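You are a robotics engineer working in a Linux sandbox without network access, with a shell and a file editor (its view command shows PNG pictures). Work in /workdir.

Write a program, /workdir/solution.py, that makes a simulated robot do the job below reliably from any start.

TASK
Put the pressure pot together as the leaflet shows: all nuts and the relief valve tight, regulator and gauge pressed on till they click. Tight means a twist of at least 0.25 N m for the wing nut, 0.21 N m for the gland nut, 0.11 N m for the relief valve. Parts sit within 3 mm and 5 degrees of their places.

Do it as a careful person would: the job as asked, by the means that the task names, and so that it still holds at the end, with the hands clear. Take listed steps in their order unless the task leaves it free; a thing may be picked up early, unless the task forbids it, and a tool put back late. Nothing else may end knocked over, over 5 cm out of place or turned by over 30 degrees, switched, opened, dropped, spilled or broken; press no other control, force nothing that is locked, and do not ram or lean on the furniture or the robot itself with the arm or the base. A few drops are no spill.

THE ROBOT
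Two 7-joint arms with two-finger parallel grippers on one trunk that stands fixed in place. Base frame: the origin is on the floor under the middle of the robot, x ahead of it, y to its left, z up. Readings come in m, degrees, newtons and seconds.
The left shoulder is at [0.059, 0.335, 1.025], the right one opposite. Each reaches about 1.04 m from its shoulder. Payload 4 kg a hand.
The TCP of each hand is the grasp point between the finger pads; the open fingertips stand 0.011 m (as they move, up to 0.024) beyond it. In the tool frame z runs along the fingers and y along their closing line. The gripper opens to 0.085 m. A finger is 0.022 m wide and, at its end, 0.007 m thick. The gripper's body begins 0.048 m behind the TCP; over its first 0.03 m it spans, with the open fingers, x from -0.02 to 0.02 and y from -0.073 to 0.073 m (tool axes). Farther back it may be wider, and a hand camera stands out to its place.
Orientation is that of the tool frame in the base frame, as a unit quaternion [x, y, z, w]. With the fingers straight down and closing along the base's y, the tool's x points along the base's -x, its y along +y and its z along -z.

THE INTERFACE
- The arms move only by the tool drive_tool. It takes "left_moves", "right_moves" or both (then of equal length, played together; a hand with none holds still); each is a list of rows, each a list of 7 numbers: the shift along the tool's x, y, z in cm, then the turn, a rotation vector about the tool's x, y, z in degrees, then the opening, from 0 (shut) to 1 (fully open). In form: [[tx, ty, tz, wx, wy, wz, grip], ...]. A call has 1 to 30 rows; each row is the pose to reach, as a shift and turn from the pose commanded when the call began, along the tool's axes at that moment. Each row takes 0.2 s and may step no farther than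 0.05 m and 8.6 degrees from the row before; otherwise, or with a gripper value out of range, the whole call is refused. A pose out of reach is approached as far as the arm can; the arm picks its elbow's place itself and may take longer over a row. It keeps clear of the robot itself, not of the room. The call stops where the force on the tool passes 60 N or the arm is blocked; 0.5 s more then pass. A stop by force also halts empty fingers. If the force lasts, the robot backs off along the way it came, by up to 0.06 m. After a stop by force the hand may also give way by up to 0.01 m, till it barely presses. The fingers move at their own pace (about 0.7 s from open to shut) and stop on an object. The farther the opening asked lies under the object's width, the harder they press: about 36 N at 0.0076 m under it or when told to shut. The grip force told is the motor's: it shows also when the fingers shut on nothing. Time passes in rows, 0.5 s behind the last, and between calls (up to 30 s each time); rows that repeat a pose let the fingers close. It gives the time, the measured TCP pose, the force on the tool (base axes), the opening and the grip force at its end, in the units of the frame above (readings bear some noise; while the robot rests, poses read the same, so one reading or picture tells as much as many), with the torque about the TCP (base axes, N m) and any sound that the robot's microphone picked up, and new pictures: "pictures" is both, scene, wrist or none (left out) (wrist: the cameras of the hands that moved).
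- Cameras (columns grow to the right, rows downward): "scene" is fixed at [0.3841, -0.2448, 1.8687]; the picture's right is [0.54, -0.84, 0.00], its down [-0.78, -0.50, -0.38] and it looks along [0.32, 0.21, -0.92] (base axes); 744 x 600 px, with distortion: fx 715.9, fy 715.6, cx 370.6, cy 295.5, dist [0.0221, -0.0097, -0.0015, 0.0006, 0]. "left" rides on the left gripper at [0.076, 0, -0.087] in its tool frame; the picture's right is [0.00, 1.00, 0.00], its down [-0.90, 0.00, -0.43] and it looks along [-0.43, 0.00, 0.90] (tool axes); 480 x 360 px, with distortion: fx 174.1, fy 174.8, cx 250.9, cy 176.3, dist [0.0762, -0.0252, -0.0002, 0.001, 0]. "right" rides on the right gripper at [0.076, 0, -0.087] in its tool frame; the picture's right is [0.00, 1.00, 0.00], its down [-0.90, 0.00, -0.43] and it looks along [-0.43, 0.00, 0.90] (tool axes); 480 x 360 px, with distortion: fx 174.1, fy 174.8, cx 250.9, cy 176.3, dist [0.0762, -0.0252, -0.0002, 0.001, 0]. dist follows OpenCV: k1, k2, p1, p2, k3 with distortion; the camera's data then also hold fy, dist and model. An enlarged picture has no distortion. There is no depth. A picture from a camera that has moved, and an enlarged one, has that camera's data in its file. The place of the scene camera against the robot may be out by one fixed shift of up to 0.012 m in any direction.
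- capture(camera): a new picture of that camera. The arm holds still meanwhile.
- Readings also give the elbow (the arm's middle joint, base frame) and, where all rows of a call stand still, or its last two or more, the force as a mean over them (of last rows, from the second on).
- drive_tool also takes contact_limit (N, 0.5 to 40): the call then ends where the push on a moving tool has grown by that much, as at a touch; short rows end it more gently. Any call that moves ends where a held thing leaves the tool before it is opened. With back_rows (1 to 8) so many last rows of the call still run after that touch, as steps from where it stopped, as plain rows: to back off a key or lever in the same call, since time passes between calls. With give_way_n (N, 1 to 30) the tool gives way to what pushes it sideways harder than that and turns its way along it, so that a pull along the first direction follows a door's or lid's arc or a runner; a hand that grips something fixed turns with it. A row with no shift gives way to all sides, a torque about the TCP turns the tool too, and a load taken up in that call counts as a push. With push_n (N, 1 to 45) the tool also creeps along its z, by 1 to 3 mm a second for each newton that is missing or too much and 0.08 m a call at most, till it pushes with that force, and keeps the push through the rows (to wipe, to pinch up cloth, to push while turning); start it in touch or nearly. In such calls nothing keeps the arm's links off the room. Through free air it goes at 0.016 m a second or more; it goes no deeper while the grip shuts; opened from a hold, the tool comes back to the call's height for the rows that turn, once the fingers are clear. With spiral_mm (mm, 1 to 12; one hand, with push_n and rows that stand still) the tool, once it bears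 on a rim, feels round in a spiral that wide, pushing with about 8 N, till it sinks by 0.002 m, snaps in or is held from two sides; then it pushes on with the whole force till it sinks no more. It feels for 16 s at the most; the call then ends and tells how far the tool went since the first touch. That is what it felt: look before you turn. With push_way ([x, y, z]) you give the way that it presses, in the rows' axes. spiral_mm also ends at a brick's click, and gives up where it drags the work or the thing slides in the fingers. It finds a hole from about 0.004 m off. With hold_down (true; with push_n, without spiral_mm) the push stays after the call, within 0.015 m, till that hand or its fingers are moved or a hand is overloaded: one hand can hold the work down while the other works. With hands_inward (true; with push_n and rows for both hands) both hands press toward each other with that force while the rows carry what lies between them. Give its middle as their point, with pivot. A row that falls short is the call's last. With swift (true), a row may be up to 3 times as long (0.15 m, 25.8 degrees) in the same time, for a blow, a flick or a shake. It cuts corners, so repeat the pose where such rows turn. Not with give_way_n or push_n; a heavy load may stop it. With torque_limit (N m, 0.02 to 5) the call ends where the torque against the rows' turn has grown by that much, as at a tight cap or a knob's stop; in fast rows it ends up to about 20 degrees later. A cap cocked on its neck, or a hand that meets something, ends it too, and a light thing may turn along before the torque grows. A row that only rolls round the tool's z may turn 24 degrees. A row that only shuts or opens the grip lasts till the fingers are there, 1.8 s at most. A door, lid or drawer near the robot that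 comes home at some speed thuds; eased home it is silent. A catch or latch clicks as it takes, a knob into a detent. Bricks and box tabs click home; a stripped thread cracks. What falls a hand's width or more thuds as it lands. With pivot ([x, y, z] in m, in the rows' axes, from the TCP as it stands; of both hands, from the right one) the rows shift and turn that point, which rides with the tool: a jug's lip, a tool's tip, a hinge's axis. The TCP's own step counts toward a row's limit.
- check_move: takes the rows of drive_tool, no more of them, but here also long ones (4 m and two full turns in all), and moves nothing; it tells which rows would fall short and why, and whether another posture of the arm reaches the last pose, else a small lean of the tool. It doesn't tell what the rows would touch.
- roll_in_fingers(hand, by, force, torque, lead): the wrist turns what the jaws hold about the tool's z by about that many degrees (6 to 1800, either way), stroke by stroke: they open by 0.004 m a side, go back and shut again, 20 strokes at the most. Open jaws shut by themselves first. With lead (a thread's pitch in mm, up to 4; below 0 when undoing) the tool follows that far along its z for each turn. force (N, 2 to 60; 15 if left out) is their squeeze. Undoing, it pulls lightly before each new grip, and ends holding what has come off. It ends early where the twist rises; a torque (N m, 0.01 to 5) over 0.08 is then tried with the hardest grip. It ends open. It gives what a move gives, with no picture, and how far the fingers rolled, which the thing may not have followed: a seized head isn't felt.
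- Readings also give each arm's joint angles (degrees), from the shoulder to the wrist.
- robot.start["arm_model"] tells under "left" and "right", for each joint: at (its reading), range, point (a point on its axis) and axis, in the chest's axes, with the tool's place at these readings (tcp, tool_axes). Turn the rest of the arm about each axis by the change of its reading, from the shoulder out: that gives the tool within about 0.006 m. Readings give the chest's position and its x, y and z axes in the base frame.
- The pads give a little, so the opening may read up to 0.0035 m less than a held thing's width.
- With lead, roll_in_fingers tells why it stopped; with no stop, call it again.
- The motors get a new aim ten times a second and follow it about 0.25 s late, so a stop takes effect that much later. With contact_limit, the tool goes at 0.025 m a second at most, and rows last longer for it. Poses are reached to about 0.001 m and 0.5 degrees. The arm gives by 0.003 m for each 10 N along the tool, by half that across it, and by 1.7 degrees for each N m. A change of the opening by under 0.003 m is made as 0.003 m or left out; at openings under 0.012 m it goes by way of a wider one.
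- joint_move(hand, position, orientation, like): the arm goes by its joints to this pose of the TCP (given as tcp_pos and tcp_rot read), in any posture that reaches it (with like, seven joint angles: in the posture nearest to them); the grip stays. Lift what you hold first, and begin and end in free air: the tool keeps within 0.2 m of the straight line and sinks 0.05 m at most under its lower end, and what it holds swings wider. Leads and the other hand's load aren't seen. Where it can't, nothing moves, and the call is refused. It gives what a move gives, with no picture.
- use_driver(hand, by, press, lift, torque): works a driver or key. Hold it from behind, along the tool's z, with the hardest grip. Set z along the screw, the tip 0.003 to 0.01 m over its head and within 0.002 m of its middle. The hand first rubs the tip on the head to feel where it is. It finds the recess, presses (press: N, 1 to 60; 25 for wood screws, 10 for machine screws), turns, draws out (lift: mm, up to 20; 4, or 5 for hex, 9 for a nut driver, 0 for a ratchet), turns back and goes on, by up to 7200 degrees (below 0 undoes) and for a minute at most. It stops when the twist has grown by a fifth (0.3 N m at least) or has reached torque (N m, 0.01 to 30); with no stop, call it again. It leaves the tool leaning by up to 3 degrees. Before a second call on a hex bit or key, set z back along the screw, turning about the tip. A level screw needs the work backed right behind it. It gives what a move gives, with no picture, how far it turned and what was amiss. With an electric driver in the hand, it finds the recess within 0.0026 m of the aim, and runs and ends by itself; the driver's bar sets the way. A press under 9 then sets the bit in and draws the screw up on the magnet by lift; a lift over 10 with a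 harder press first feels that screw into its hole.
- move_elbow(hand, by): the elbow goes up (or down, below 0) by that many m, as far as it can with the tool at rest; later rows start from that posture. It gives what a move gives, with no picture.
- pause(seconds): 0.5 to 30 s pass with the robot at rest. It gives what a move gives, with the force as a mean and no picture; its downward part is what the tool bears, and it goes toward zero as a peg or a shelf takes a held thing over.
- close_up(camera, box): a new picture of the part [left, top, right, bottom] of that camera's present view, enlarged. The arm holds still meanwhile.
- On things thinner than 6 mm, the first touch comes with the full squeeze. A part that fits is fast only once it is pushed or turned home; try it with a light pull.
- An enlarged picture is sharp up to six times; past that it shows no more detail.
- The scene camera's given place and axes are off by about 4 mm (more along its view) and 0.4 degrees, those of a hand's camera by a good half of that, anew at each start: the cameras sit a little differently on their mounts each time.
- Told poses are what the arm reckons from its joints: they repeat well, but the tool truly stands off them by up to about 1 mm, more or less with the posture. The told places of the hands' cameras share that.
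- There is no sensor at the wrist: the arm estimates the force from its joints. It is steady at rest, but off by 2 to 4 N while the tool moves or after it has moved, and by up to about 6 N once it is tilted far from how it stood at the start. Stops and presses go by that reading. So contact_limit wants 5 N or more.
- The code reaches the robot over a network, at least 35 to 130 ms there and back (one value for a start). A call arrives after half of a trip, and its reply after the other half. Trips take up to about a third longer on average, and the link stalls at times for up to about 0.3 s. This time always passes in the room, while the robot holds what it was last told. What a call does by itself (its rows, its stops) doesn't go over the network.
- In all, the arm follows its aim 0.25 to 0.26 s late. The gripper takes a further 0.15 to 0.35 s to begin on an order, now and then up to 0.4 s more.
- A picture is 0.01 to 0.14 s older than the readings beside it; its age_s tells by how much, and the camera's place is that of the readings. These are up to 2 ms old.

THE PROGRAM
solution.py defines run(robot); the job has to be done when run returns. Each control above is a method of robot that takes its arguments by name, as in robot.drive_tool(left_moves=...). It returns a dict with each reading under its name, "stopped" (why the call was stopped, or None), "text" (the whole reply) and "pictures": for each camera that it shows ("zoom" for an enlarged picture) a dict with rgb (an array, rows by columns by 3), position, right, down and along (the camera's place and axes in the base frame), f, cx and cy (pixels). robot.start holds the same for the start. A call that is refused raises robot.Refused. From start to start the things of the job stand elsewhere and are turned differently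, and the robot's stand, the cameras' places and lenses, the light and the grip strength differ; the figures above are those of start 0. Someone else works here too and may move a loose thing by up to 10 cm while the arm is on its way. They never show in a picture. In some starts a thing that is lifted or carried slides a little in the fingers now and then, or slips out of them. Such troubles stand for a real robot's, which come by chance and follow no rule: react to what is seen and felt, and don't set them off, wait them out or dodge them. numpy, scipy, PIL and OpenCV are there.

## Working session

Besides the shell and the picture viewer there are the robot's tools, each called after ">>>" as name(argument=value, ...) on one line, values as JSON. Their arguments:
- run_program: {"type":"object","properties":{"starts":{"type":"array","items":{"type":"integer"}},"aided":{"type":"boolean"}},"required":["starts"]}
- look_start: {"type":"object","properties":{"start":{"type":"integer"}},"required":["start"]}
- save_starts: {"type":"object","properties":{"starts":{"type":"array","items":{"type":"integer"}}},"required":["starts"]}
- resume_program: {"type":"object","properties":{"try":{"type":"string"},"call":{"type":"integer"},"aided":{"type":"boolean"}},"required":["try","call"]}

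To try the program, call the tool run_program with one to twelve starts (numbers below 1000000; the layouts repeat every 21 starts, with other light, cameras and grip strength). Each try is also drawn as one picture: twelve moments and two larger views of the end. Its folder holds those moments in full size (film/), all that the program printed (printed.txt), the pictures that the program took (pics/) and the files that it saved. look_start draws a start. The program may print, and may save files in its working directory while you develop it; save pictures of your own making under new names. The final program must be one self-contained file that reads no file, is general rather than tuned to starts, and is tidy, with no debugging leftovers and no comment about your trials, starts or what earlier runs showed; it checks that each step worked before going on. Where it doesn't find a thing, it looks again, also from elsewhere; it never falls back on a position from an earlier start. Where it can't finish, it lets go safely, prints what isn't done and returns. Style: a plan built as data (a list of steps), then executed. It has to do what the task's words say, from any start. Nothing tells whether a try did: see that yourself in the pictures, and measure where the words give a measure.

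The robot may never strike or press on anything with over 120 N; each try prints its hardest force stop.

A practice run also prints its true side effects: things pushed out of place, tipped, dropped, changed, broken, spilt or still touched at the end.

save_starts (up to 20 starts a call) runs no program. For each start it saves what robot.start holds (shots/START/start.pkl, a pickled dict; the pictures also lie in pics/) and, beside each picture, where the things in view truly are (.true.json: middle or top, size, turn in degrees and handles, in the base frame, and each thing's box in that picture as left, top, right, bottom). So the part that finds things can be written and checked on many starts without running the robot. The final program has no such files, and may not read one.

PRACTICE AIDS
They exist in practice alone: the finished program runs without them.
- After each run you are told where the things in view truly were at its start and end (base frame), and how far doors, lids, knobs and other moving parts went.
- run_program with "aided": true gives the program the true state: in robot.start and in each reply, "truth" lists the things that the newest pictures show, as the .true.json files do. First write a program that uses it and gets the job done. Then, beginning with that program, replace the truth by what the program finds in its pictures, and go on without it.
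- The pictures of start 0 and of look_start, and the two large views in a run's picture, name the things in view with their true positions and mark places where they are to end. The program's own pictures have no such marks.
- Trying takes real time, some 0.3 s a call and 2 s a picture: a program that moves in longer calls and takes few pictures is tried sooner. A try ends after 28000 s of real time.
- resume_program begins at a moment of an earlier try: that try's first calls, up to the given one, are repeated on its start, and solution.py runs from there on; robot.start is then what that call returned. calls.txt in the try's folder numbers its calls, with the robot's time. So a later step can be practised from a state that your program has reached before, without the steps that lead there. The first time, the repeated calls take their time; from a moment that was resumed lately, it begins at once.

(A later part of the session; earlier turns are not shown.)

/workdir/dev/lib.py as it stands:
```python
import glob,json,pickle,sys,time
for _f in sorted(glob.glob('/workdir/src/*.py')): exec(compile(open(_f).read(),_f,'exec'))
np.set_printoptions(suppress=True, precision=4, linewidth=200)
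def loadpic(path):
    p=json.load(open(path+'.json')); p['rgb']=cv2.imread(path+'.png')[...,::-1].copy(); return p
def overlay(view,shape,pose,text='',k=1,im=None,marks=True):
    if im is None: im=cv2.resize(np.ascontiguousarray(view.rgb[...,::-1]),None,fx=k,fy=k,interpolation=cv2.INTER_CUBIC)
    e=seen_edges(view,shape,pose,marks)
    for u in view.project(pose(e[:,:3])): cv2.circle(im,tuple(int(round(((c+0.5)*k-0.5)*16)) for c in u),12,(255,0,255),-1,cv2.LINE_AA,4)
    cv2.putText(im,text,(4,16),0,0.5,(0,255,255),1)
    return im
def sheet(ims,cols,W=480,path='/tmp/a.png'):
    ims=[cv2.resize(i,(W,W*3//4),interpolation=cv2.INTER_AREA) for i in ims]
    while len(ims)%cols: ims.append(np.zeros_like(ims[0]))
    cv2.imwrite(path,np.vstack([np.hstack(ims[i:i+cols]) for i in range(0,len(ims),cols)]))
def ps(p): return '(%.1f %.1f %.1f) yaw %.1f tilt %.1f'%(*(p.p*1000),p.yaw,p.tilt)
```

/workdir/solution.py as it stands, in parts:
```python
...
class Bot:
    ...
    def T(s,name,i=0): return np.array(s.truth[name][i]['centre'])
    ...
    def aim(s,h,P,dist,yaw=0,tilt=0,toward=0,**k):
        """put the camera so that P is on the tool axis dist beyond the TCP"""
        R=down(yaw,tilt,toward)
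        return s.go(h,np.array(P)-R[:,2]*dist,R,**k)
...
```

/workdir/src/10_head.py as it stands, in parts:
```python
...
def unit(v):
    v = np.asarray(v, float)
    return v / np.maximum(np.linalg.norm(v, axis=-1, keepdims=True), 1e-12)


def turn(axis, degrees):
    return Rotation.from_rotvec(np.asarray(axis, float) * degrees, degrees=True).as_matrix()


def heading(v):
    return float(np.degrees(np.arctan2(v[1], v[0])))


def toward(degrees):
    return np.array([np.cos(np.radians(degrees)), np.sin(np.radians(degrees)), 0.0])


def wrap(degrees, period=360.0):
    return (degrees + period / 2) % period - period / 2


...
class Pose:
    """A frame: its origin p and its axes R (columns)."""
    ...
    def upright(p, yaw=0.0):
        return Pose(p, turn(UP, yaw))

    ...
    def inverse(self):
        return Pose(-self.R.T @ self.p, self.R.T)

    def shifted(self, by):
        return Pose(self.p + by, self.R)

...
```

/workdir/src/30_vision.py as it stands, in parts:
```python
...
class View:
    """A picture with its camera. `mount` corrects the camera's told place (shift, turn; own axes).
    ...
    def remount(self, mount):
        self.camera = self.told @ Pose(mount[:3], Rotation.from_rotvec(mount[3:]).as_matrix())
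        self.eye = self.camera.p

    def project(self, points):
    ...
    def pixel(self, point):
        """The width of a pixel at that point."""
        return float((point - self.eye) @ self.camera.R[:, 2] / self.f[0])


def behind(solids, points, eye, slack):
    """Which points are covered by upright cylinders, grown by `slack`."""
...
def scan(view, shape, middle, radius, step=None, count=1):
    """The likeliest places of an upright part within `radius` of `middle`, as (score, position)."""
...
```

View /tmp/a.png

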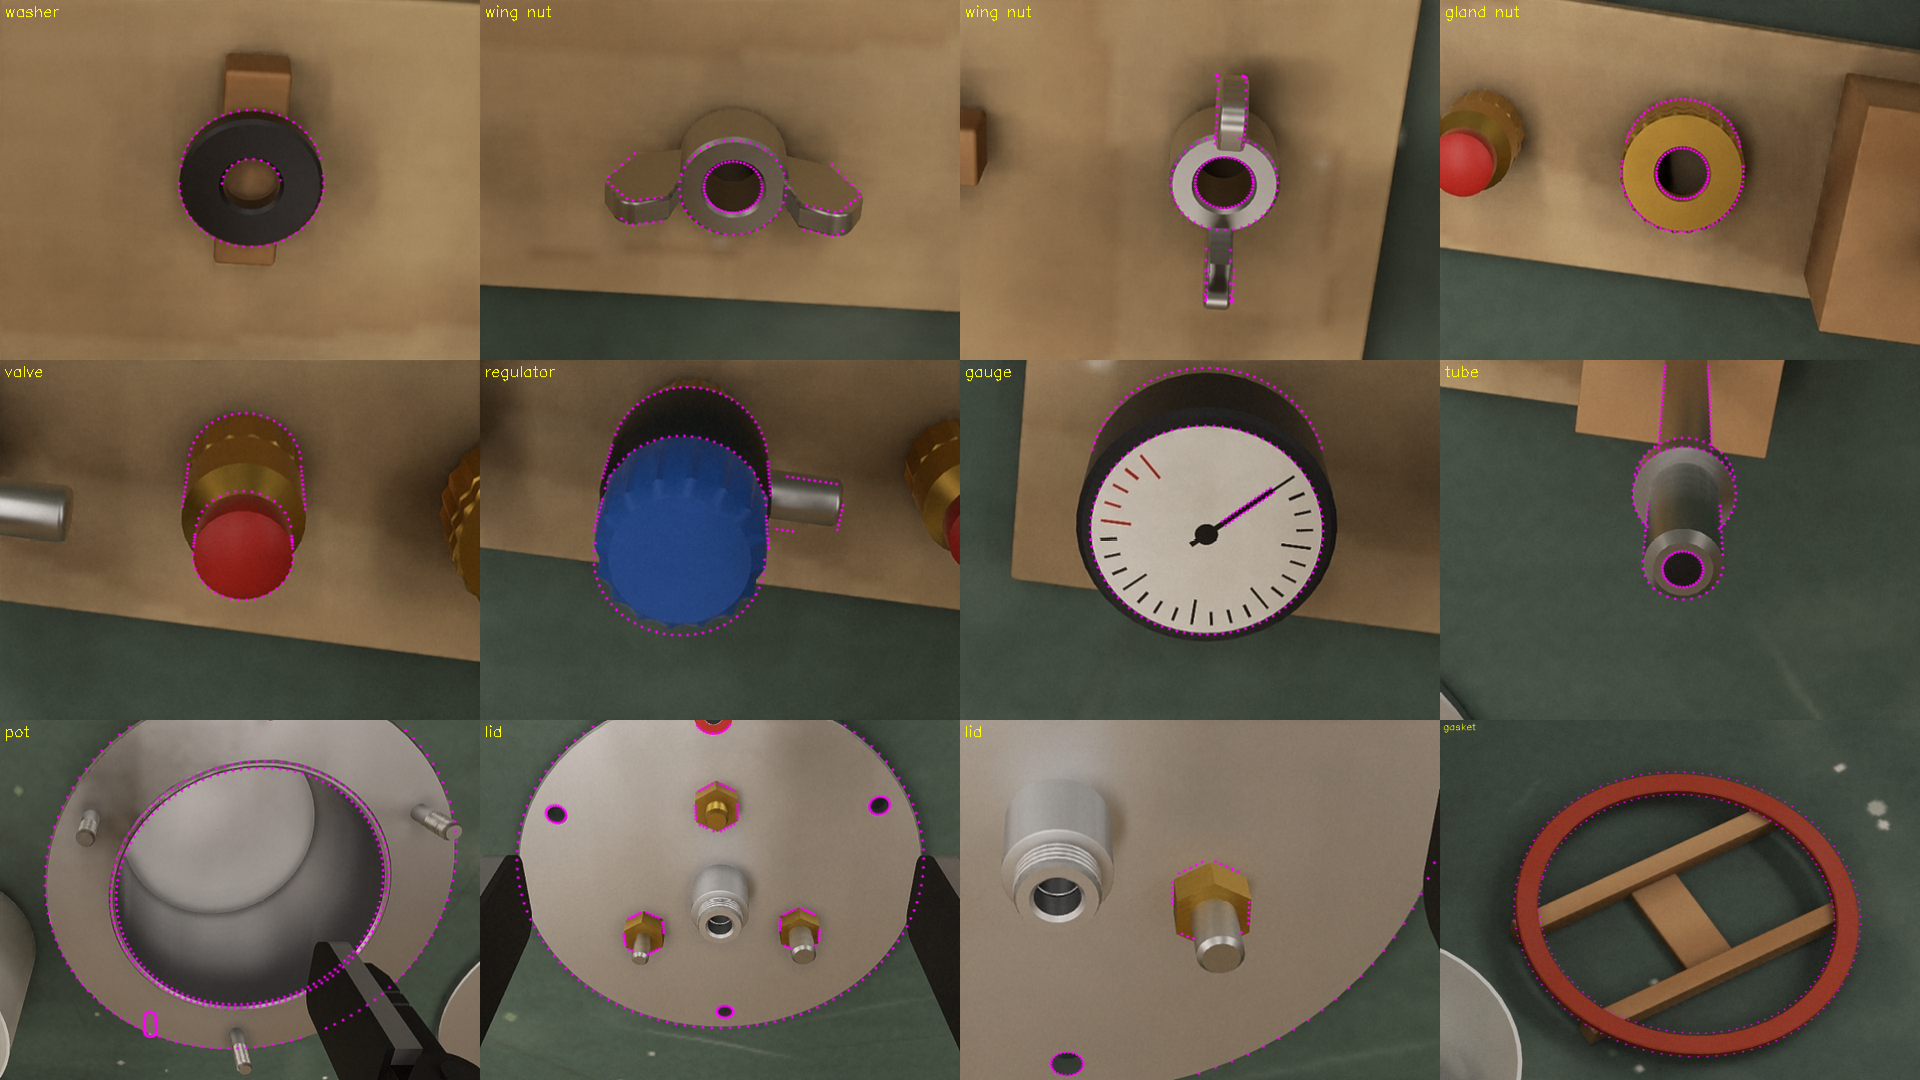

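```bash
cd /workdir
cat > src/40_hand.py <<'E'

# ---------------------------------------------------------------- the hands

SHOULDERS = {"left": np.array([0.059, 0.335, 1.025]), "right": np.array([0.059, -0.335, 1.025])}
WRIST, ARM = 0.3095, 0.733            # from the TCP back to the wrist; from the shoulder to the wrist at most
FULL = 0.085
POINTING_DOWN = np.diag([-1.0, 1.0, -1.0])
CAMERA = Pose((0.076, 0, -0.087), [[0, -0.902, -0.431], [1, 0, 0], [0, -0.431, 0.902]])


def tool_axes(yaw, lean=0.0):
    """Fingers down, the camera trailing the heading `yaw`; with `lean` they point ahead along it."""
    return turn(UP, yaw) @ turn((0, 1, 0), -lean) @ POINTING_DOWN


def tip_length(gap):
    """How far the fingertips stand beyond the TCP."""
    return np.sqrt(0.0568 ** 2 - (gap / 2 - 0.00535) ** 2) - 0.032


def hand_boxes(gap):
    """The hand as boxes (low corner, high corner) in the tool's frame."""
    g, t = gap / 2 / MM, tip_length(gap) / MM
    wide = 66 + g / 4.5
    side = [(-11, g, t - 38, 11, g + 7.5, t), (-11, g, t - 40, 11, g + 14, t - 6),
            (-15, g, t - 56, 15, g + 31, t - 40), (-19, 0, t - 72, 19, (g + 31 + wide) / 2, t - 56),
            (-20, 0, -95, 20, wide, t - 72)]
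    boxes = side + [(x0, -y1, z0, x1, -y0, z1) for x0, y0, z0, x1, y1, z1 in side]
    boxes += [(-38, -38, -260, 38, 38, -99), (-55, -17, -122, -30, 17, -82), (64, -15, -117, 99, 15, -82),
              (35, -47, -175, 80, 47, -130)]
    return np.array(boxes).reshape(-1, 2, 3) * MM


def hand_points(gap):
    """Points all over the hand, in the tool's frame."""
    points = []
    for low, high in hand_boxes(gap):
        pitch = 0.007 if high[2] > -0.09 else 0.016
        grid = np.stack(np.meshgrid(*[np.linspace(a, b, 2 + int((b - a) / pitch)) for a, b in zip(low, high)]), -1)
        grid = grid.reshape(-1, 3)
        points.append(grid[np.any(np.isclose(grid, low) | np.isclose(grid, high), 1)])
    return np.vstack(points)


def behind_boxes(boxes, points, eye):
    ray = eye - points
    ray = np.where(np.abs(ray) < 1e-9, 1e-9, ray)
    a, b = (boxes[:, None, 0] - points) / ray, (boxes[:, None, 1] - points) / ray
    return np.any(np.maximum(np.minimum(a, b).max(2), 0) < np.minimum(np.maximum(a, b).min(2), 1), 0)


def reach_left(side, tool):
    """How much farther the arm could stretch at this pose."""
    return ARM - np.linalg.norm(tool((0, 0, -WRIST)) - SHOULDERS[side])


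def swing_and_twist(R):
    """Splits tool axes into a lean (rotation vector) and the heading before it."""
    axis = np.cross(-UP, R[:, 2])
    swing = unit(axis) * np.arctan2(np.linalg.norm(axis), -R[2, 2])
    return swing, heading(-(Rotation.from_rotvec(-swing).as_matrix() @ R)[:, 0])


def bearing(side, point):
    return heading(point - SHOULDERS[side])


def spin(side, tool):
    """The wrist's roll, 0 to 360. Its last joint ends near 0, where the camera faces the shoulder."""
    return (swing_and_twist(tool.R)[1] - bearing(side, tool((0, 0, -WRIST)))) % 360


class Trouble(Exception):
    """A step didn't go as it should."""


class Hand:
    def __init__(self, robot, side):
        self.robot, self.side = robot, side
        self.reply = robot.start
        self.opening = FULL
        self.aim, self.landings = self.pose, 3      # where the present command brings the tool
        self.lens = robot.start["pictures"][side]
        self.mount = np.zeros(6)
        self.load = None                            # (shape, its pose in the tool's frame)

    def read(self, name):
        return np.array(self.reply[f"{self.side}_{name}"])

    @property
    def pose(self):
        return Pose(self.read("tcp_pos"), Rotation.from_quat(self.read("tcp_rot")).as_matrix())

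    @property
    def gap(self):
        return float(self.read("finger_gap"))

    def call(self, control, **arguments):
        self.reply = getattr(self.robot, control)(hand=self.side, **arguments)
        self.aim, self.landings = self.pose, 0
        return self.reply

    def drive(self, poses, **options):
        """One call through these poses of the tool; True if nothing stopped it."""
        back = self.aim.inverse()
        rows = [[*(100 * step.p), *Rotation.from_matrix(step.R).as_rotvec(degrees=True), self.opening / FULL]
                for step in (back @ pose for pose in poses)]
        self.reply = self.robot.drive_tool(**{f"{self.side}_moves": np.array(rows).tolist()}, **options)
        goal, now = poses[-1], self.pose
        miss = Rotation.from_matrix(now.R @ goal.R.T).as_rotvec()
        if self.reply["stopped"] or "push_n" in options or "give_way_n" in options:
            self.aim, self.landings = now, 0
        elif np.linalg.norm(now.p - goal.p) > 1.6 * MM or np.linalg.norm(miss) > 0.012:
            self.aim, self.landings = now, 1
        elif np.linalg.norm(goal.p - self.aim.p) > 3 * MM:
            self.landings = min(self.landings + 1, 4)
            self.aim = Pose(goal.p + (now.p - goal.p) / self.landings,
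                            Rotation.from_rotvec(miss / self.landings).as_matrix() @ goal.R)
        else:
            self.aim = goal
        return not self.reply["stopped"]

    def path(self, goal, pace):
        """Poses on the straight way to `goal`, rolling the way round that the wrist allows."""
        start = self.aim
        (swing0, yaw0), (swing1, yaw1) = swing_and_twist(start.R), swing_and_twist(goal.R)
        spin0 = 180 + self.read("joint angles")[6] * (1 if self.side == "right" else -1)
        spin0 += wrap(spin(self.side, start) - spin0)
        roll = wrap(yaw1 - yaw0)
        if abs(roll) > 12:
            roll += 360 * round((spin(self.side, goal) - spin0 - roll) / 360)
        angle = abs(roll) + np.degrees(np.linalg.norm(swing1 - swing0))
        rows = max(np.linalg.norm(goal.p - start.p) / pace, angle / 8)
        t = np.linspace(0, 1, int(np.ceil(max(rows, 1))) + 1)[1:]
        if rows > 2:
            t = np.r_[t[0] / 3, t[:-1], 1 - t[0] / 3, 1]
        return [Pose(start.p + s * (goal.p - start.p),
                     Rotation.from_rotvec(swing0 + s * (swing1 - swing0)).as_matrix() @ tool_axes(yaw0 + s * roll))
                for s in t]

    def move(self, goal, pace=0.035, **options):
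        """Goes straight to `goal`, `pace` m a row; True if nothing stopped it."""
        poses = self.path(goal, pace)
        while poses:
            count = 21 if len(poses) > 21 else len(poses)
            if not self.drive(poses[:count], **options):
                return False
            poses = poses[count:]
        return True

    def shift(self, by, **options):
        return self.move(self.aim.shifted(by), **options)

    def set_fingers(self, opening):
        self.opening = float(np.clip(opening, 0, FULL))
        self.drive([self.aim])

    def cover(self):
        """A test for what the fingers and their load now hide."""
        back, load = self.pose.inverse(), self.load
        boxes = hand_boxes(self.gap)[:10] + np.array([-1, 1])[:, None] * 1.2 * MM

        def hidden(points, eye):
            points, eye = back(points), back(eye)
            covered = behind_boxes(boxes, points, eye)
            if load:
                inside = load[1].inverse()
                covered |= behind(load[0].solids, inside(points), inside(eye), 1.5 * MM)
            return covered
        return hidden

    def glance(self):
        """A wide picture."""
        picture = self.robot.capture(camera=self.side)["pictures"][self.side]
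        return View(picture, self.mount, self.cover())

    def look(self, points):
        """An enlarged picture that takes in these points."""
        camera = self.pose @ CAMERA
        return close_up(self.robot, self.side, self.lens, camera, points, self.mount, self.cover())


def close_up(robot, name, lens, camera, points, mount=np.zeros(6), hidden=None):
    q = camera.inverse()(points)
    uv = q[:, :2] / np.maximum(q[:, 2:], 0.01) * lens["f"] + [lens["cx"], lens["cy"]]
    size = np.array(lens["rgb"].shape[1::-1])
    uv = np.clip(uv, 0, size)
    half = size / 2 * np.clip(np.max((np.ptp(uv, axis=0) + 12) / size), 1 / 6, 0.98)
    middle = np.clip((uv.min(0) + uv.max(0)) / 2, half, size - half)
    box = [int(round(c)) for c in (*(middle - half), *(middle + half))]
    return View(robot.close_up(camera=name, box=box)["pictures"]["zoom"], mount, hidden)


def outline(shape, pose, margin=0.0):
    """Points round a part, for a picture to take in."""
    around = np.array([toward(a) for a in range(0, 360, 30)])
    return pose(np.vstack([around * (r + margin) + [x, y, z] for x, y, r, z0, z1 in shape.solids for z in (z0, z1)]))

E
cat > dev/build.sh <<'E'
#!/bin/bash
# usage: dev/build.sh [extra files...]  -> solution.py = src + extras
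cd /workdir; cat src/*.py "$@" > solution.py; python3 -m py_compile solution.py
E
chmod +x dev/build.sh
cat > dev/dbg.py <<'E'

# ---- development logging
import pickle, time
np.set_printoptions(suppress=True, precision=4, linewidth=220)
LOG = open('log.txt', 'w')
def log(*a): print(*a, file=LOG, flush=True)
def ps(p): return '(%.1f %.1f %.1f) yaw %.1f tilt %.1f' % (*(p.p*1000), p.yaw, p.tilt)
class Spy:
    def __init__(s, robot):
        s.r = robot; s.start = robot.start; s.Refused = robot.Refused; s.n = 0; s.truth = {}; s.note(robot.start); s.quiet=False
    def note(s, r):
        seen = {}
        for t in r.get('truth', []) or []: seen.setdefault(t['name'], []).append(t)
        s.truth.update(seen)
    def __getattr__(s, name):
        def f(**k):
            r = getattr(s.r, name)(**k); s.n += 1; s.note(r)
            h = k.get('hand') or ('left' if 'left_moves' in k else 'right' if 'right_moves' in k else None)
            if h:
                R = Rotation.from_quat(r[h+'_tcp_rot']).as_matrix(); sw, yw = swing_and_twist(R)
                opts = {a: (round(b,3) if isinstance(b,float) else b) for a, b in k.items() if not a.endswith('_moves') and a != 'hand'}
                extra = ' | '.join(l for l in r['text'].split('\n') if not l.startswith(('t:', 'left_', 'right_', 'chest', 'right joints allow', 'left joints allow')))
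                log('  #%d t%.0f %s %s%s' % (s.n, r['t'], h[0], name if name != 'drive_tool' else 'n%d' % len(k[h+'_moves']), opts or ''), np.round(np.array(r[h+'_tcp_pos'])*1000, 1), 'yaw%.1f ln%.1f' % (yw, np.degrees(np.linalg.norm(sw))),
                    'F', np.array(r[h+'_contact_force']), 'M', np.array(r[h+'_moment']), 'gap%.1f/%.0f' % (r[h+'_finger_gap']*1000, r[h+'_grasp_force']), 'q3,4,7', np.round(r[h+'_joint angles'])[[2,3,6]], extra)
            return r
        return f
E
cat > /tmp/x1.py <<'E'
TN={'pot':'pressure pot','liner':'pot liner','gasket':'lid gasket','lid':'pot lid','tube':'pick-up tube','washer':'clamp washer','wing nut':'wing nut','gland nut':'gland nut','valve':'relief valve','regulator':'air regulator','gauge':'air gauge'}
def truth(robot,name,i=0):
    t=robot.truth[TN[name]][i]; p=np.array(t['centre']); p[2]=t['foot_top_z'][0]; yaw=t['yaw']+90
    if name=='regulator': p-=toward(yaw+90)*0.0065
    return Pose.upright(p,yaw)
def calibrate(hand,shape,pose):
    views,pix=[],[]
    top=pose.p+UP*shape.height; b=bearing(hand.side,top)
    order=[(315,0.19,0),(315,0.075,0),(225,0.075,0),(225,0.19,0.07),(225,0.19,-0.07),(135,0.19,0),(135,0.075,0),(45,0.075,0),(45,0.19,0)]
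    if hand.side=='left': order=order[::-1]
    for sp,d,off in order:
        R=tool_axes(b+sp); hand.move(Pose(top+UP*d+R[:,1]*off,R))
        v=hand.look(outline(shape,pose,0.01)); s,p=scan(v,shape,pose.p,0.012)[0]
        r=fit([v],shape,Pose(p),play=[1,1,0,0,0,0],marks=False)
        views.append(v); pix.append(v.project(r.pose.p+UP*shape.height))
    def f(x):
        res=[]
        for v,uv in zip(views,pix):
            v.remount(x[:6]); P=np.array([*x[6:],top[2]]); res+=list((v.project(P)-uv)*v.pixel(P)/(0.15*MM))
        return np.r_[res,x[:3]/0.003,x[3:6]/0.005]
    r=least_squares(f,np.r_[np.zeros(6),top[:2]],x_scale=1e-3); hand.mount=r.x[:6]
    log('cal',hand.side,repr(r.x[:6]*1000),np.round(r.fun*0.15,2))
def see(hand,name,guess,rad=0.012,play=ON_BENCH):
    sh=SHAPES[name]; v=hand.look(outline(sh,guess,0.008)); s,p=scan(v,sh,guess.p,rad)[0]
    r=fit([v],sh,Pose(p,guess.R),play=play if sh.marks is not None else play*[1,1,1,1,1,0]); log('see',name,'scan%.2f q%.2f'%(s,r.quality),ps(r.pose)); return r.pose
def inhand(hand,name,rel,play=(0.003,0.001,0.002,0.02,0.03,0)):
    sh=SHAPES[name]; hand.load=None; T=hand.pose; v=hand.look(outline(sh,T@rel,0.004))
    r=fit([v],sh,T@rel,play=play,axes=T.R); new=T.inverse()@r.pose; hand.load=(sh,new)
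    log('inhand',name,'q%.2f'%r.quality,'moved',(new.p-rel.p)*1000,Rotation.from_matrix(new.R@rel.R.T).as_rotvec(degrees=True).round(2)); return new
def grasp_pose(P,R,width,depth): return Pose(P-R[:,2]*(tip_length(width)-depth),R)
E
cat > /tmp/x2.py <<'E'
def run(robot):
    robot=Spy(robot); R=Hand(robot,'right'); L=Hand(robot,'left')
    calibrate(L,SHAPES['gauge'],truth(robot,'gauge'))
    L.move(Pose((0.35,0.45,1.05),tool_axes(180)))
    calibrate(R,SHAPES['washer'],truth(robot,'washer',2))
    # drag the pot
    pot=truth(robot,'pot'); goal=np.array([0.585,-0.015,BENCH])
    d=unit(goal-pot.p); Rh=tool_axes(heading(d))
    R.opening=0.05
    R.move(Pose(pot.p+d*0.02+UP*0.2,Rh)); pot=see(R,'pot',pot)
    R.move(Pose(pot.p+d*0.025+UP*0.105,Rh),contact_limit=8)
    R.move(Pose(goal+d*0.037+UP*0.105,Rh),pace=0.008)
    R.shift(-d*0.012); R.shift(UP*0.1); pot=see(R,'pot',Pose(goal,pot.R),0.02)
    # liner
    ln=truth(robot,'liner'); b=bearing('right',ln.p); Rg=tool_axes(b+180,-15)
    gp=lambda ln: grasp_pose(ln.p+Rg[:,1]*0.06+UP*0.089,Rg,0.002,0.007)
    R.opening=0.03; R.move(gp(ln).shifted(UP*0.1)); ln=see(R,'liner',ln); g=gp(ln)
    R.move(g.shifted(UP*0.03)); R.move(g,contact_limit=8); R.set_fingers(0)
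    rel=R.pose.inverse()@ln; rel=inhand(R,'liner',rel)
    R.shift(UP*0.02,pace=0.01); rel=inhand(R,'liner',rel); R.shift(UP*0.125,pace=0.02)
    tgt=lambda z: Pose.upright(pot.p+UP*z,ln.yaw+20)@rel.inverse()
    R.move(tgt(0.14),pace=0.025); rel=inhand(R,'liner',rel); pot=see(R,'pot',pot)
    R.move(tgt(0.108)); R.move(tgt(0.022),contact_limit=8); rel=inhand(R,'liner',rel)
    R.set_fingers(0.012); R.load=None; R.shift(UP*0.1); R.glance()
    log(robot.truth['pot liner'],robot.truth['pressure pot'])
    # gasket
    gk=truth(robot,'gasket'); Rg=tool_axes(90)
    gp=lambda gk: grasp_pose(gk.p-toward(0)*0.071+UP*0.002,Rg,0.0106,0.0015)
    R.opening=0.03; R.move(gp(gk).shifted(UP*0.2)); R.move(gp(gk).shifted(UP*0.08)); gk=see(R,'gasket',gk); g=gp(gk)
    R.move(g.shifted(UP*0.02)); R.move(g,contact_limit=8); R.set_fingers(0)
    rel=R.pose.inverse()@gk; rel=inhand(R,'gasket',rel)
    R.shift(UP*0.02,pace=0.01); rel=inhand(R,'gasket',rel); R.glance(); R.shift(UP*0.12,pace=0.02)
    tgt=lambda z: Pose.upright(pot.p+UP*z,gk.yaw+pot.yaw+30)@rel.inverse()
    R.move(tgt(0.14),pace=0.025); rel=inhand(R,'gasket',rel); pot=see(R,'pot',pot)
    R.move(tgt(0.112)); R.move(tgt(0.101),contact_limit=6); rel=inhand(R,'gasket',rel)
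    R.set_fingers(0.016); R.load=None; R.shift(UP*0.08); R.glance(); see(R,'gasket',pot.shifted(UP*0.1))
    log(robot.truth['lid gasket'],robot.truth['pressure pot'])
    R.move(Pose((0.35,-0.45,1.05),tool_axes(180)))
    # lid
    lid=truth(robot,'lid'); Rg=tool_axes(lid.yaw+180,-20)
    gp=lambda lid: grasp_pose(lid.p+UP*0.018,Rg,0.026,0.007)
    L.opening=0.036; L.move(gp(lid).shifted(UP*0.2)); L.move(gp(lid).shifted(UP*0.08)); lid=see(L,'lid',lid); g=gp(lid)
    L.move(g.shifted(UP*0.03)); L.move(g,contact_limit=8); L.set_fingers(0)
    play=(0.003,0.001,0.002,0.02,0.03,0.02)
    rel=L.pose.inverse()@lid; rel=inhand(L,'lid',rel,play)
    L.shift(UP*0.02,pace=0.01); rel=inhand(L,'lid',rel,play); L.shift(UP*0.15,pace=0.02)
    tgt=lambda z: pot.shifted(UP*z)@rel.inverse()
    L.move(tgt(0.17).shifted((0,0.12,0)),pace=0.025); pot=see(L,'pot',pot)
    L.move(tgt(0.14),pace=0.025); rel=inhand(L,'lid',rel,play)
    L.move(tgt(0.131)); L.move(tgt(0.10),contact_limit=7); rel=inhand(L,'lid',rel,play); log('lid at',ps(L.pose@rel))
    L.set_fingers(0.036); L.load=None; L.shift(UP*0.08); L.glance(); see(L,'lid',pot.shifted(UP*0.104))
    log(robot.truth['pot lid'],robot.truth['pressure pot'])
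    L.move(Pose((0.35,0.45,1.05),tool_axes(180)))
E
cp /tmp/x1.py dev/x1.py; dev/build.sh dev/dbg.py dev/x1.py /tmp/x2.py
```

```text
(no output)
```

>>> run_program(starts=[5], aided=true)

```text
start 5: the program ran to its end; ended at 152 s after 106 calls; force stops 0; side effects: none; picture: runs/009_start5/film.png
truly, at the start (base frame, m): pressure pot middle [0.672, -0.011, 0.803], turned -89.0 degrees; pot liner middle [0.763, -0.197, 0.787], turned -95.0 degrees; lid gasket middle [0.779, -0.389, 0.754], turned -94.0 degrees; pot lid middle [0.826, 0.274, 0.757], turned -88.0 degrees; pick-up tube middle [0.637, 0.436, 0.824], turned -98.0 degrees; clamp washer middle [0.58, -0.198, 0.758], turned -94.0 degrees; clamp washer middle [0.576, -0.263, 0.758], turned -94.0 degrees; clamp washer middle [0.571, -0.328, 0.758], turned -94.0 degrees; wing nut middle [0.635, -0.202, 0.758], turned -94.0 degrees; wing nut middle [0.631, -0.267, 0.758], turned -94.0 degrees; wing nut middle [0.626, -0.332, 0.758], turned -94.0 degrees; gland nut middle [0.628, 0.373, 0.756], turned -98.0 degrees; relief valve middle [0.621, 0.322, 0.766], turned -98.0 degrees; air regulator middle [0.614, 0.274, 0.777], turned -98.0 degrees; air gauge middle [0.604, 0.208, 0.766], turned -98.0 degrees; fittings block middle [0.62, 0.317, 0.762], turned -98.0 degrees
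truly, at the end (base frame, m): pressure pot middle [0.594, -0.016, 0.803], turned -89.0 degrees; pot lid middle [0.595, -0.017, 0.882], turned -83.0 degrees; pick-up tube middle [0.637, 0.436, 0.824], turned -98.0 degrees; clamp washer middle [0.58, -0.198, 0.758], turned -94.0 degrees; clamp washer middle [0.576, -0.263, 0.758], turned -94.0 degrees; clamp washer middle [0.571, -0.328, 0.758], turned -94.0 degrees; wing nut middle [0.635, -0.202, 0.758], turned -94.0 degrees; wing nut middle [0.631, -0.267, 0.758], turned -94.0 degrees; wing nut middle [0.626, -0.332, 0.758], turned -94.0 degrees; gland nut middle [0.628, 0.373, 0.756], turned -98.0 degrees; relief valve middle [0.621, 0.322, 0.766], turned -98.0 degrees; air regulator middle [0.614, 0.274, 0.777], turned -98.0 degrees; air gauge middle [0.604, 0.208, 0.766], turned -98.0 degrees; fittings block middle [0.62, 0.317, 0.762], turned -98.0 degrees; nut board middle [0.604, -0.265, 0.748], turned -94.0 degrees
```

```bash
cd /workdir; R=$(ls -d runs/* | tail -1); grep -n "^cal" $R/log.txt; awk '/^cal right/{f=1;next} f' $R/log.txt | cut -c1-250
```

```text
10:cal left array([-0.0266,  0.4942,  1.3554,  0.0638, -1.4979,  0.1575]) [ 0.13 -0.05 -0.12  0.18 -0.13 -0.24  0.16  0.03 -0.18  0.04 -0.16  0.07  0.25  0.05 -0.04  0.01  0.1  -0.09 -0.    0.02  0.07  0.   -0.04  0.  ]
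21:cal right array([-1.9566, -0.1064, -3.9177, -0.2365, -2.9873, -0.0238]) [ 0.05 -0.45 -0.15  0.07  0.49  0.2  -0.13  0.05 -0.1   0.04  0.06  0.25 -0.22 -0.39 -0.14  0.11  0.14  0.11 -0.1  -0.01 -0.2  -0.01 -0.09 -0.  ]
  #38 t57 r n20 [651.6 -12.1 939.2] yaw-177.3 ln0.5 F [ 0.9  0.9 -1. ] M [-0.01 -0.02 -0.01] gap50.4/0 q3,4,7 [ 12.  31. -22.] 
see pot scan0.84 q0.73 (672.8 -10.5 740.0) yaw 1.2 tilt 0.0
  #40 t62 r n5{'contact_limit': 8} [647.4 -11.3 845.4] yaw-177.3 ln0.2 F [ 0.5 -0.4 -1.5] M [0.15 0.04 0.08] gap50.4/0 q3,4,7 [ 13.  45. -21.] 
  #41 t66 r n15 [552.  -17.7 846.2] yaw-177.5 ln0.6 F [ 8.3 -0.2 -0.7] M [0.21 0.19 0.05] gap50.0/0 q3,4,7 [ 12.  73. -23.] 
  #42 t66 r n1 [559.2 -16.5 845.1] yaw-177.4 ln0.0 F [ 0.6  0.7 -1. ] M [-0.2  -0.06  0.01] gap50.4/0 q3,4,7 [ 12.  71. -22.] 
  #43 t68 r n5 [560.4 -16.8 945.3] yaw-177.4 ln0.2 F [ 1.1  0.2 -0.4] M [ 0.02  0.22 -0.06] gap50.4/0 q3,4,7 [ 13.  62. -24.] 
see pot scan0.82 q0.67 (596.5 -14.8 740.0) yaw 1.2 tilt 0.0
  #45 t71 r n12 [ 770.2 -256.8  944.8] yaw-169.2 ln14.9 F [ 1.4  0.3 -0.6] M [ 0.04  0.18 -0.07] gap30.4/0 q3,4,7 [11. 49. 10.] 
see liner scan0.84 q0.78 (764.4 -196.7 740.0) yaw -5.0 tilt 0.0
  #47 t72 r n2 [ 771.9 -256.1  874.9] yaw-168.8 ln14.7 F [-0.4 -0.5 -1.1] M [ 0.2  -0.19  0.09] gap30.4/0 q3,4,7 [10. 55. 12.] 
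  #48 t74 r n1{'contact_limit': 8} [ 771.5 -256.7  845.1] yaw-168.8 ln14.7 F [ 0.1 -0.2 -0.3] M [ 0.07 -0.08  0.16] gap30.1/0 q3,4,7 [ 9. 57. 12.] 
  #49 t76 r n1 [ 771.4 -256.2  845.9] yaw-168.8 ln15.1 F [0.  0.  0.4] M [ 0.18 -0.02  0.01] gap4.9/31 q3,4,7 [ 9. 58. 12.] 
inhand liner q0.86 moved [-1.0133 -1.397   0.5766] [ 0.83 -0.77  0.  ]
  #51 t78 r n5 [ 771.8 -256.7  865.6] yaw-168.8 ln15.1 F [-0.3  1.2 -1.5] M [-0.09 -0.03 -0.08] gap4.9/31 q3,4,7 [ 9. 57. 12.] 
inhand liner q0.89 moved [-0.6308  1.3501  1.8401] [-1.08  0.04  0.  ]
  #53 t80 r n9 [ 771.3 -256.6  990.3] yaw-168.8 ln15.1 F [ 1.1 -1.2 -1.1] M [0.32 0.08 0.  ] gap4.9/31 q3,4,7 [10. 42. 10.] 
  #54 t83 r n12 [623.1 -68.6 988.2] yaw-148.7 ln16.0 F [ 0.6  0.7 -0.6] M [0.   0.   0.03] gap4.9/31 q3,4,7 [ 6. 73. 12.] 
inhand liner q0.87 moved [-0.1125  0.9795  0.4383] [-0.55 -0.15  0.  ]
see pot scan0.21 q0.93 (593.7 -15.2 740.0) yaw 1.2 tilt 0.0
  #57 t84 r n1 [619.8 -69.2 956.3] yaw-148.7 ln16.1 F [1.1 0.1 0.3] M [0.17 0.25 0.04] gap4.9/31 q3,4,7 [ 5. 77. 13.] 
  #58 t89 r n5{'contact_limit': 8} [620.1 -69.3 870.2] yaw-148.7 ln16.1 F [ 0.9  0.7 -0.4] M [-0.01  0.16  0.1 ] gap4.9/31 q3,4,7 [ 4. 84. 14.] 
inhand liner q0.84 moved [ 1.42    1.1485 -0.5302] [-0.55  0.79 -0.  ]
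  #60 t90 r n1 [620.2 -69.  870.5] yaw-148.7 ln16.1 F [0.9 0.7 0.1] M [0.03 0.17 0.09] gap12.1/0 q3,4,7 [ 4. 84. 14.] 
  #61 t92 r n5 [620.1 -69.4 970.9] yaw-148.7 ln16.1 F [ 0.9  1.6 -1. ] M [-0.02  0.05 -0.05] gap12.1/0 q3,4,7 [ 4. 75. 12.] 
[{'name': 'pot liner', 'centre': [0.594, -0.017, 0.792], 'size': [0.122, 0.122, 0.095], 'yaw': -75.0, 'tilt': 0, 'foot_top_z': [0.745, 0.84]}] [{'name': 'pressure pot', 'centre': [0.594, -0.016, 0.803], 'size': [0.192, 0.192, 0.126], 'yaw': -89.0, 't
  #63 t97 r n20 [ 708.2 -389.2  976.5] yaw90.0 ln0.3 F [-0.1  0.1 -0.9] M [ 0.12 -0.12  0.02] gap30.1/0 q3,4,7 [ 32.  36. -75.] 
  #64 t98 r n6 [ 708.2 -389.2  856.6] yaw90.2 ln0.3 F [ 0.1  0.6 -0.3] M [-0.04 -0.04  0.07] gap30.1/0 q3,4,7 [ 32.  51. -71.] 
see gasket scan0.98 q0.65 (779.6 -390.1 752.0) yaw -4.0 tilt 0.0
  #66 t100 r n2 [ 709.2 -389.9  797.4] yaw90.2 ln0.1 F [ 0.5 -0.2 -0.4] M [0.06 0.03 0.1 ] gap30.1/0 q3,4,7 [ 31.  55. -70.] 
  #67 t101 r n1{'contact_limit': 8} [ 708.4 -389.9  776.9] yaw90.2 ln0.3 F [ 1.  -0.2 -0.6] M [0.03 0.02 0.09] gap30.1/0 q3,4,7 [ 30.  56. -70.] 
  #68 t103 r n1 [ 708.4 -389.9  777.1] yaw90.2 ln0.2 F [ 1.  -0.1 -0.3] M [0.02 0.03 0.08] gap10.1/34 q3,4,7 [ 30.  56. -70.] 
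inhand gasket q0.72 moved [ 0.4564  0.7294 -0.02  ] [ 0.6  -0.43  0.  ]
  #70 t105 r n5 [ 708.7 -390.1  797.4] yaw90.2 ln0.2 F [ 0.6  0.1 -0.4] M [0.06 0.18 0.  ] gap10.1/33 q3,4,7 [ 31.  55. -70.] 
inhand gasket q0.68 moved [ 0.1667 -0.0531  0.195 ] [ 0.17 -0.21 -0.  ]
  #73 t107 r n8 [ 708.1 -390.1  917.6] yaw90.2 ln0.2 F [ 1.1  0.8 -1.4] M [-0.1   0.15  0.06] gap10.1/34 q3,4,7 [ 32.  45. -73.] 
  #74 t112 r n18 [534.  -49.9 905.8] yaw121.2 ln0.9 F [ 1.8 -0.1 -0.2] M [0.01 0.19 0.01] gap10.1/34 q3,4,7 [ 26.  76. -76.] 
inhand gasket q0.60 moved [ 0.0971 -0.3826  0.3096] [-0.06 -0.16  0.  ]
see pot scan0.70 q0.84 (595.6 -15.2 740.0) yaw 3.9 tilt 0.0
  #77 t113 r n1 [537.2 -53.3 878.8] yaw124.1 ln1.2 F [0.8 0.3 0. ] M [-0.04  0.11 -0.02] gap10.1/34 q3,4,7 [ 25.  78. -73.] 
  #78 t114 r n1{'contact_limit': 6} [537.  -53.2 868.9] yaw124.1 ln1.2 F [ 0.1 -0.7  2.2] M [0.13 0.04 0.11] gap10.1/34 q3,4,7 [ 25.  78. -73.] stopped in row 1 (right hand): the force on the tool changed by as much as was asked; the commanded pose n
inhand gasket q0.68 moved [-0.0313 -0.2018 -0.3153] [0.69 0.03 0.  ]
  #80 t116 r n1 [536.4 -52.8 868.6] yaw124.1 ln1.2 F [ 0.1 -0.6  0.8] M [ 0.22 -0.02  0.1 ] gap16.0/0 q3,4,7 [ 25.  78. -73.] 
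  #81 t117 r n5 [537.2 -53.3 949.1] yaw124.1 ln1.2 F [0.3 0.3 0.3] M [ 0.05 -0.02 -0.06] gap16.0/0 q3,4,7 [ 26.  71. -75.] 
see gasket scan0.98 q0.68 (595.7 -14.1 840.0) yaw 3.9 tilt 0.0
[{'name': 'lid gasket', 'centre': [0.595, -0.014, 0.844], 'size': [0.153, 0.153, 0.004], 'yaw': -61.0, 'tilt': 1, 'foot_top_z': [0.839, 0.848]}] [{'name': 'pressure pot', 'centre': [0.594, -0.016, 0.803], 'size': [0.192, 0.192, 0.126], 'yaw': -89.0, 
  #84 t121 r n15 [ 347.8 -449.  1049.2] yaw179.7 ln0.1 F [ 1.9  0.3 -0.5] M [ 0.01  0.34 -0.05] gap16.0/0 q3,4,7 [ 32. 106.  23.] 
  #85 t125 l n17 [820.3 274.2 973. ] yaw-177.7 ln19.6 F [-0.5 -1.  -0.1] M [ 0.11  0.01 -0.08] gap36.4/0 q3,4,7 [19. 36. -2.] 
  #86 t127 l n6 [820.  274.  852.8] yaw-177.9 ln20.0 F [-0.3 -1.5  0.4] M [ 0.27 -0.03  0.08] gap36.4/0 q3,4,7 [18. 50.  0.] 
see lid scan1.00 q0.85 (826.2 274.3 740.0) yaw 1.9 tilt 0.0
  #88 t128 l n2 [820.1 275.1 803.3] yaw-177.7 ln20.0 F [ 0.1  0.1 -0.4] M [ 0.07 -0.06 -0.02] gap36.4/0 q3,4,7 [18. 53.  2.] 
  #89 t130 l n1{'contact_limit': 8} [819.8 274.5 773.2] yaw-177.8 ln20.0 F [-0.2 -2.3 -0.3] M [ 0.49 -0.04  0.12] gap36.4/0 q3,4,7 [17. 54.  2.] 
  #90 t132 l n1 [819.9 274.3 773.6] yaw-178.3 ln20.0 F [ 0.2 -1.8  0.7] M [0.23 0.13 0.23] gap25.9/34 q3,4,7 [17. 54.  3.] 
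inhand lid q0.89 moved [ 0.529  -0.1147  0.5118] [ 0.06 -0.4   0.08]
  #92 t133 l n5 [819.8 274.9 793.2] yaw-178.3 ln19.9 F [-0.2  0.6 -6.7] M [ 0.07 -0.02 -0.27] gap25.9/34 q3,4,7 [17. 53.  2.] 
inhand lid q0.88 moved [-0.0625  0.0759 -0.0272] [0.04 0.28 0.05]
  #94 t136 l n10 [820.3 274.9 943.8] yaw-178.3 ln19.9 F [ 0.3 -0.5 -5.7] M [ 0.24  0.02 -0.16] gap25.9/34 q3,4,7 [18. 41. -0.] 
  #95 t140 l n14 [588.7 104.8 944.2] yaw-176.3 ln19.9 F [ 0.1 -0.1 -6. ] M [ 0.18  0.01 -0.11] gap25.9/33 q3,4,7 [ 27.  90. -24.] 
see pot scan0.53 q0.79 (595.4 -17.5 740.0) yaw 6.4 tilt 0.0
  #97 t142 l n8 [589.4 -18.3 914.4] yaw-173.6 ln20.1 F [ 0.9 -1.1 -5.8] M [ 0.23  0.09 -0.03] gap25.9/34 q3,4,7 [ 30.  77. -38.] 
inhand lid q0.91 moved [-0.427   0.7936 -0.1086] [-0.11  0.28 -0.05]
  #99 t143 l n1 [588.8 -17.6 904.9] yaw-173.7 ln20.0 F [-0.8  0.8 -4.3] M [-0.07 -0.04 -0.14] gap25.9/34 q3,4,7 [ 30.  77. -38.] 
  #100 t144 l n1{'contact_limit': 7} [588.8 -17.4 898.8] yaw-173.6 ln20.0 F [-1.7  0.4 -1.7] M [ 0.   -0.05 -0.01] gap25.9/33 q3,4,7 [ 29.  78. -38.] stopped in row 1 (left hand): the force on the tool changed by as much as was asked; the commanded p
inhand lid q0.92 moved [ 0.6547 -0.8039  0.0536] [ 0.2  -0.21 -0.05]
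lid at (595.8 -16.8 865.0) yaw 6.6 tilt 0.1
  #102 t146 l n1 [589.  -17.5 899.2] yaw-173.7 ln20.0 F [-0.9 -1.2  0.2] M [ 0.13 -0.15  0.05] gap35.6/0 q3,4,7 [ 29.  78. -38.] 
  #103 t147 l n5 [589.4 -17.7 979.2] yaw-173.6 ln20.0 F [-0.5 -0.6 -2. ] M [ 0.29 -0.27 -0.1 ] gap35.6/0 q3,4,7 [ 30.  70. -38.] 
see lid scan0.50 q0.23 (601.7 -19.4 844.0) yaw 8.8 tilt 0.0
[{'name': 'pot lid', 'centre': [0.595, -0.017, 0.882], 'size': [0.192, 0.192, 0.034], 'yaw': -83.0, 'tilt': 0, 'foot_top_z': [0.865, 0.899]}] [{'name': 'pressure pot', 'centre': [0.594, -0.016, 0.803], 'size': [0.192, 0.192, 0.126], 'yaw': -89.0, 'ti
  #106 t152 l n18 [ 350.1  450.3 1051. ] yaw-179.8 ln0.2 F [ 0.1 -1.2  1. ] M [ 0.14  0.11 -0.09] gap35.6/0 q3,4,7 [ 43. 105.  24.] 
```

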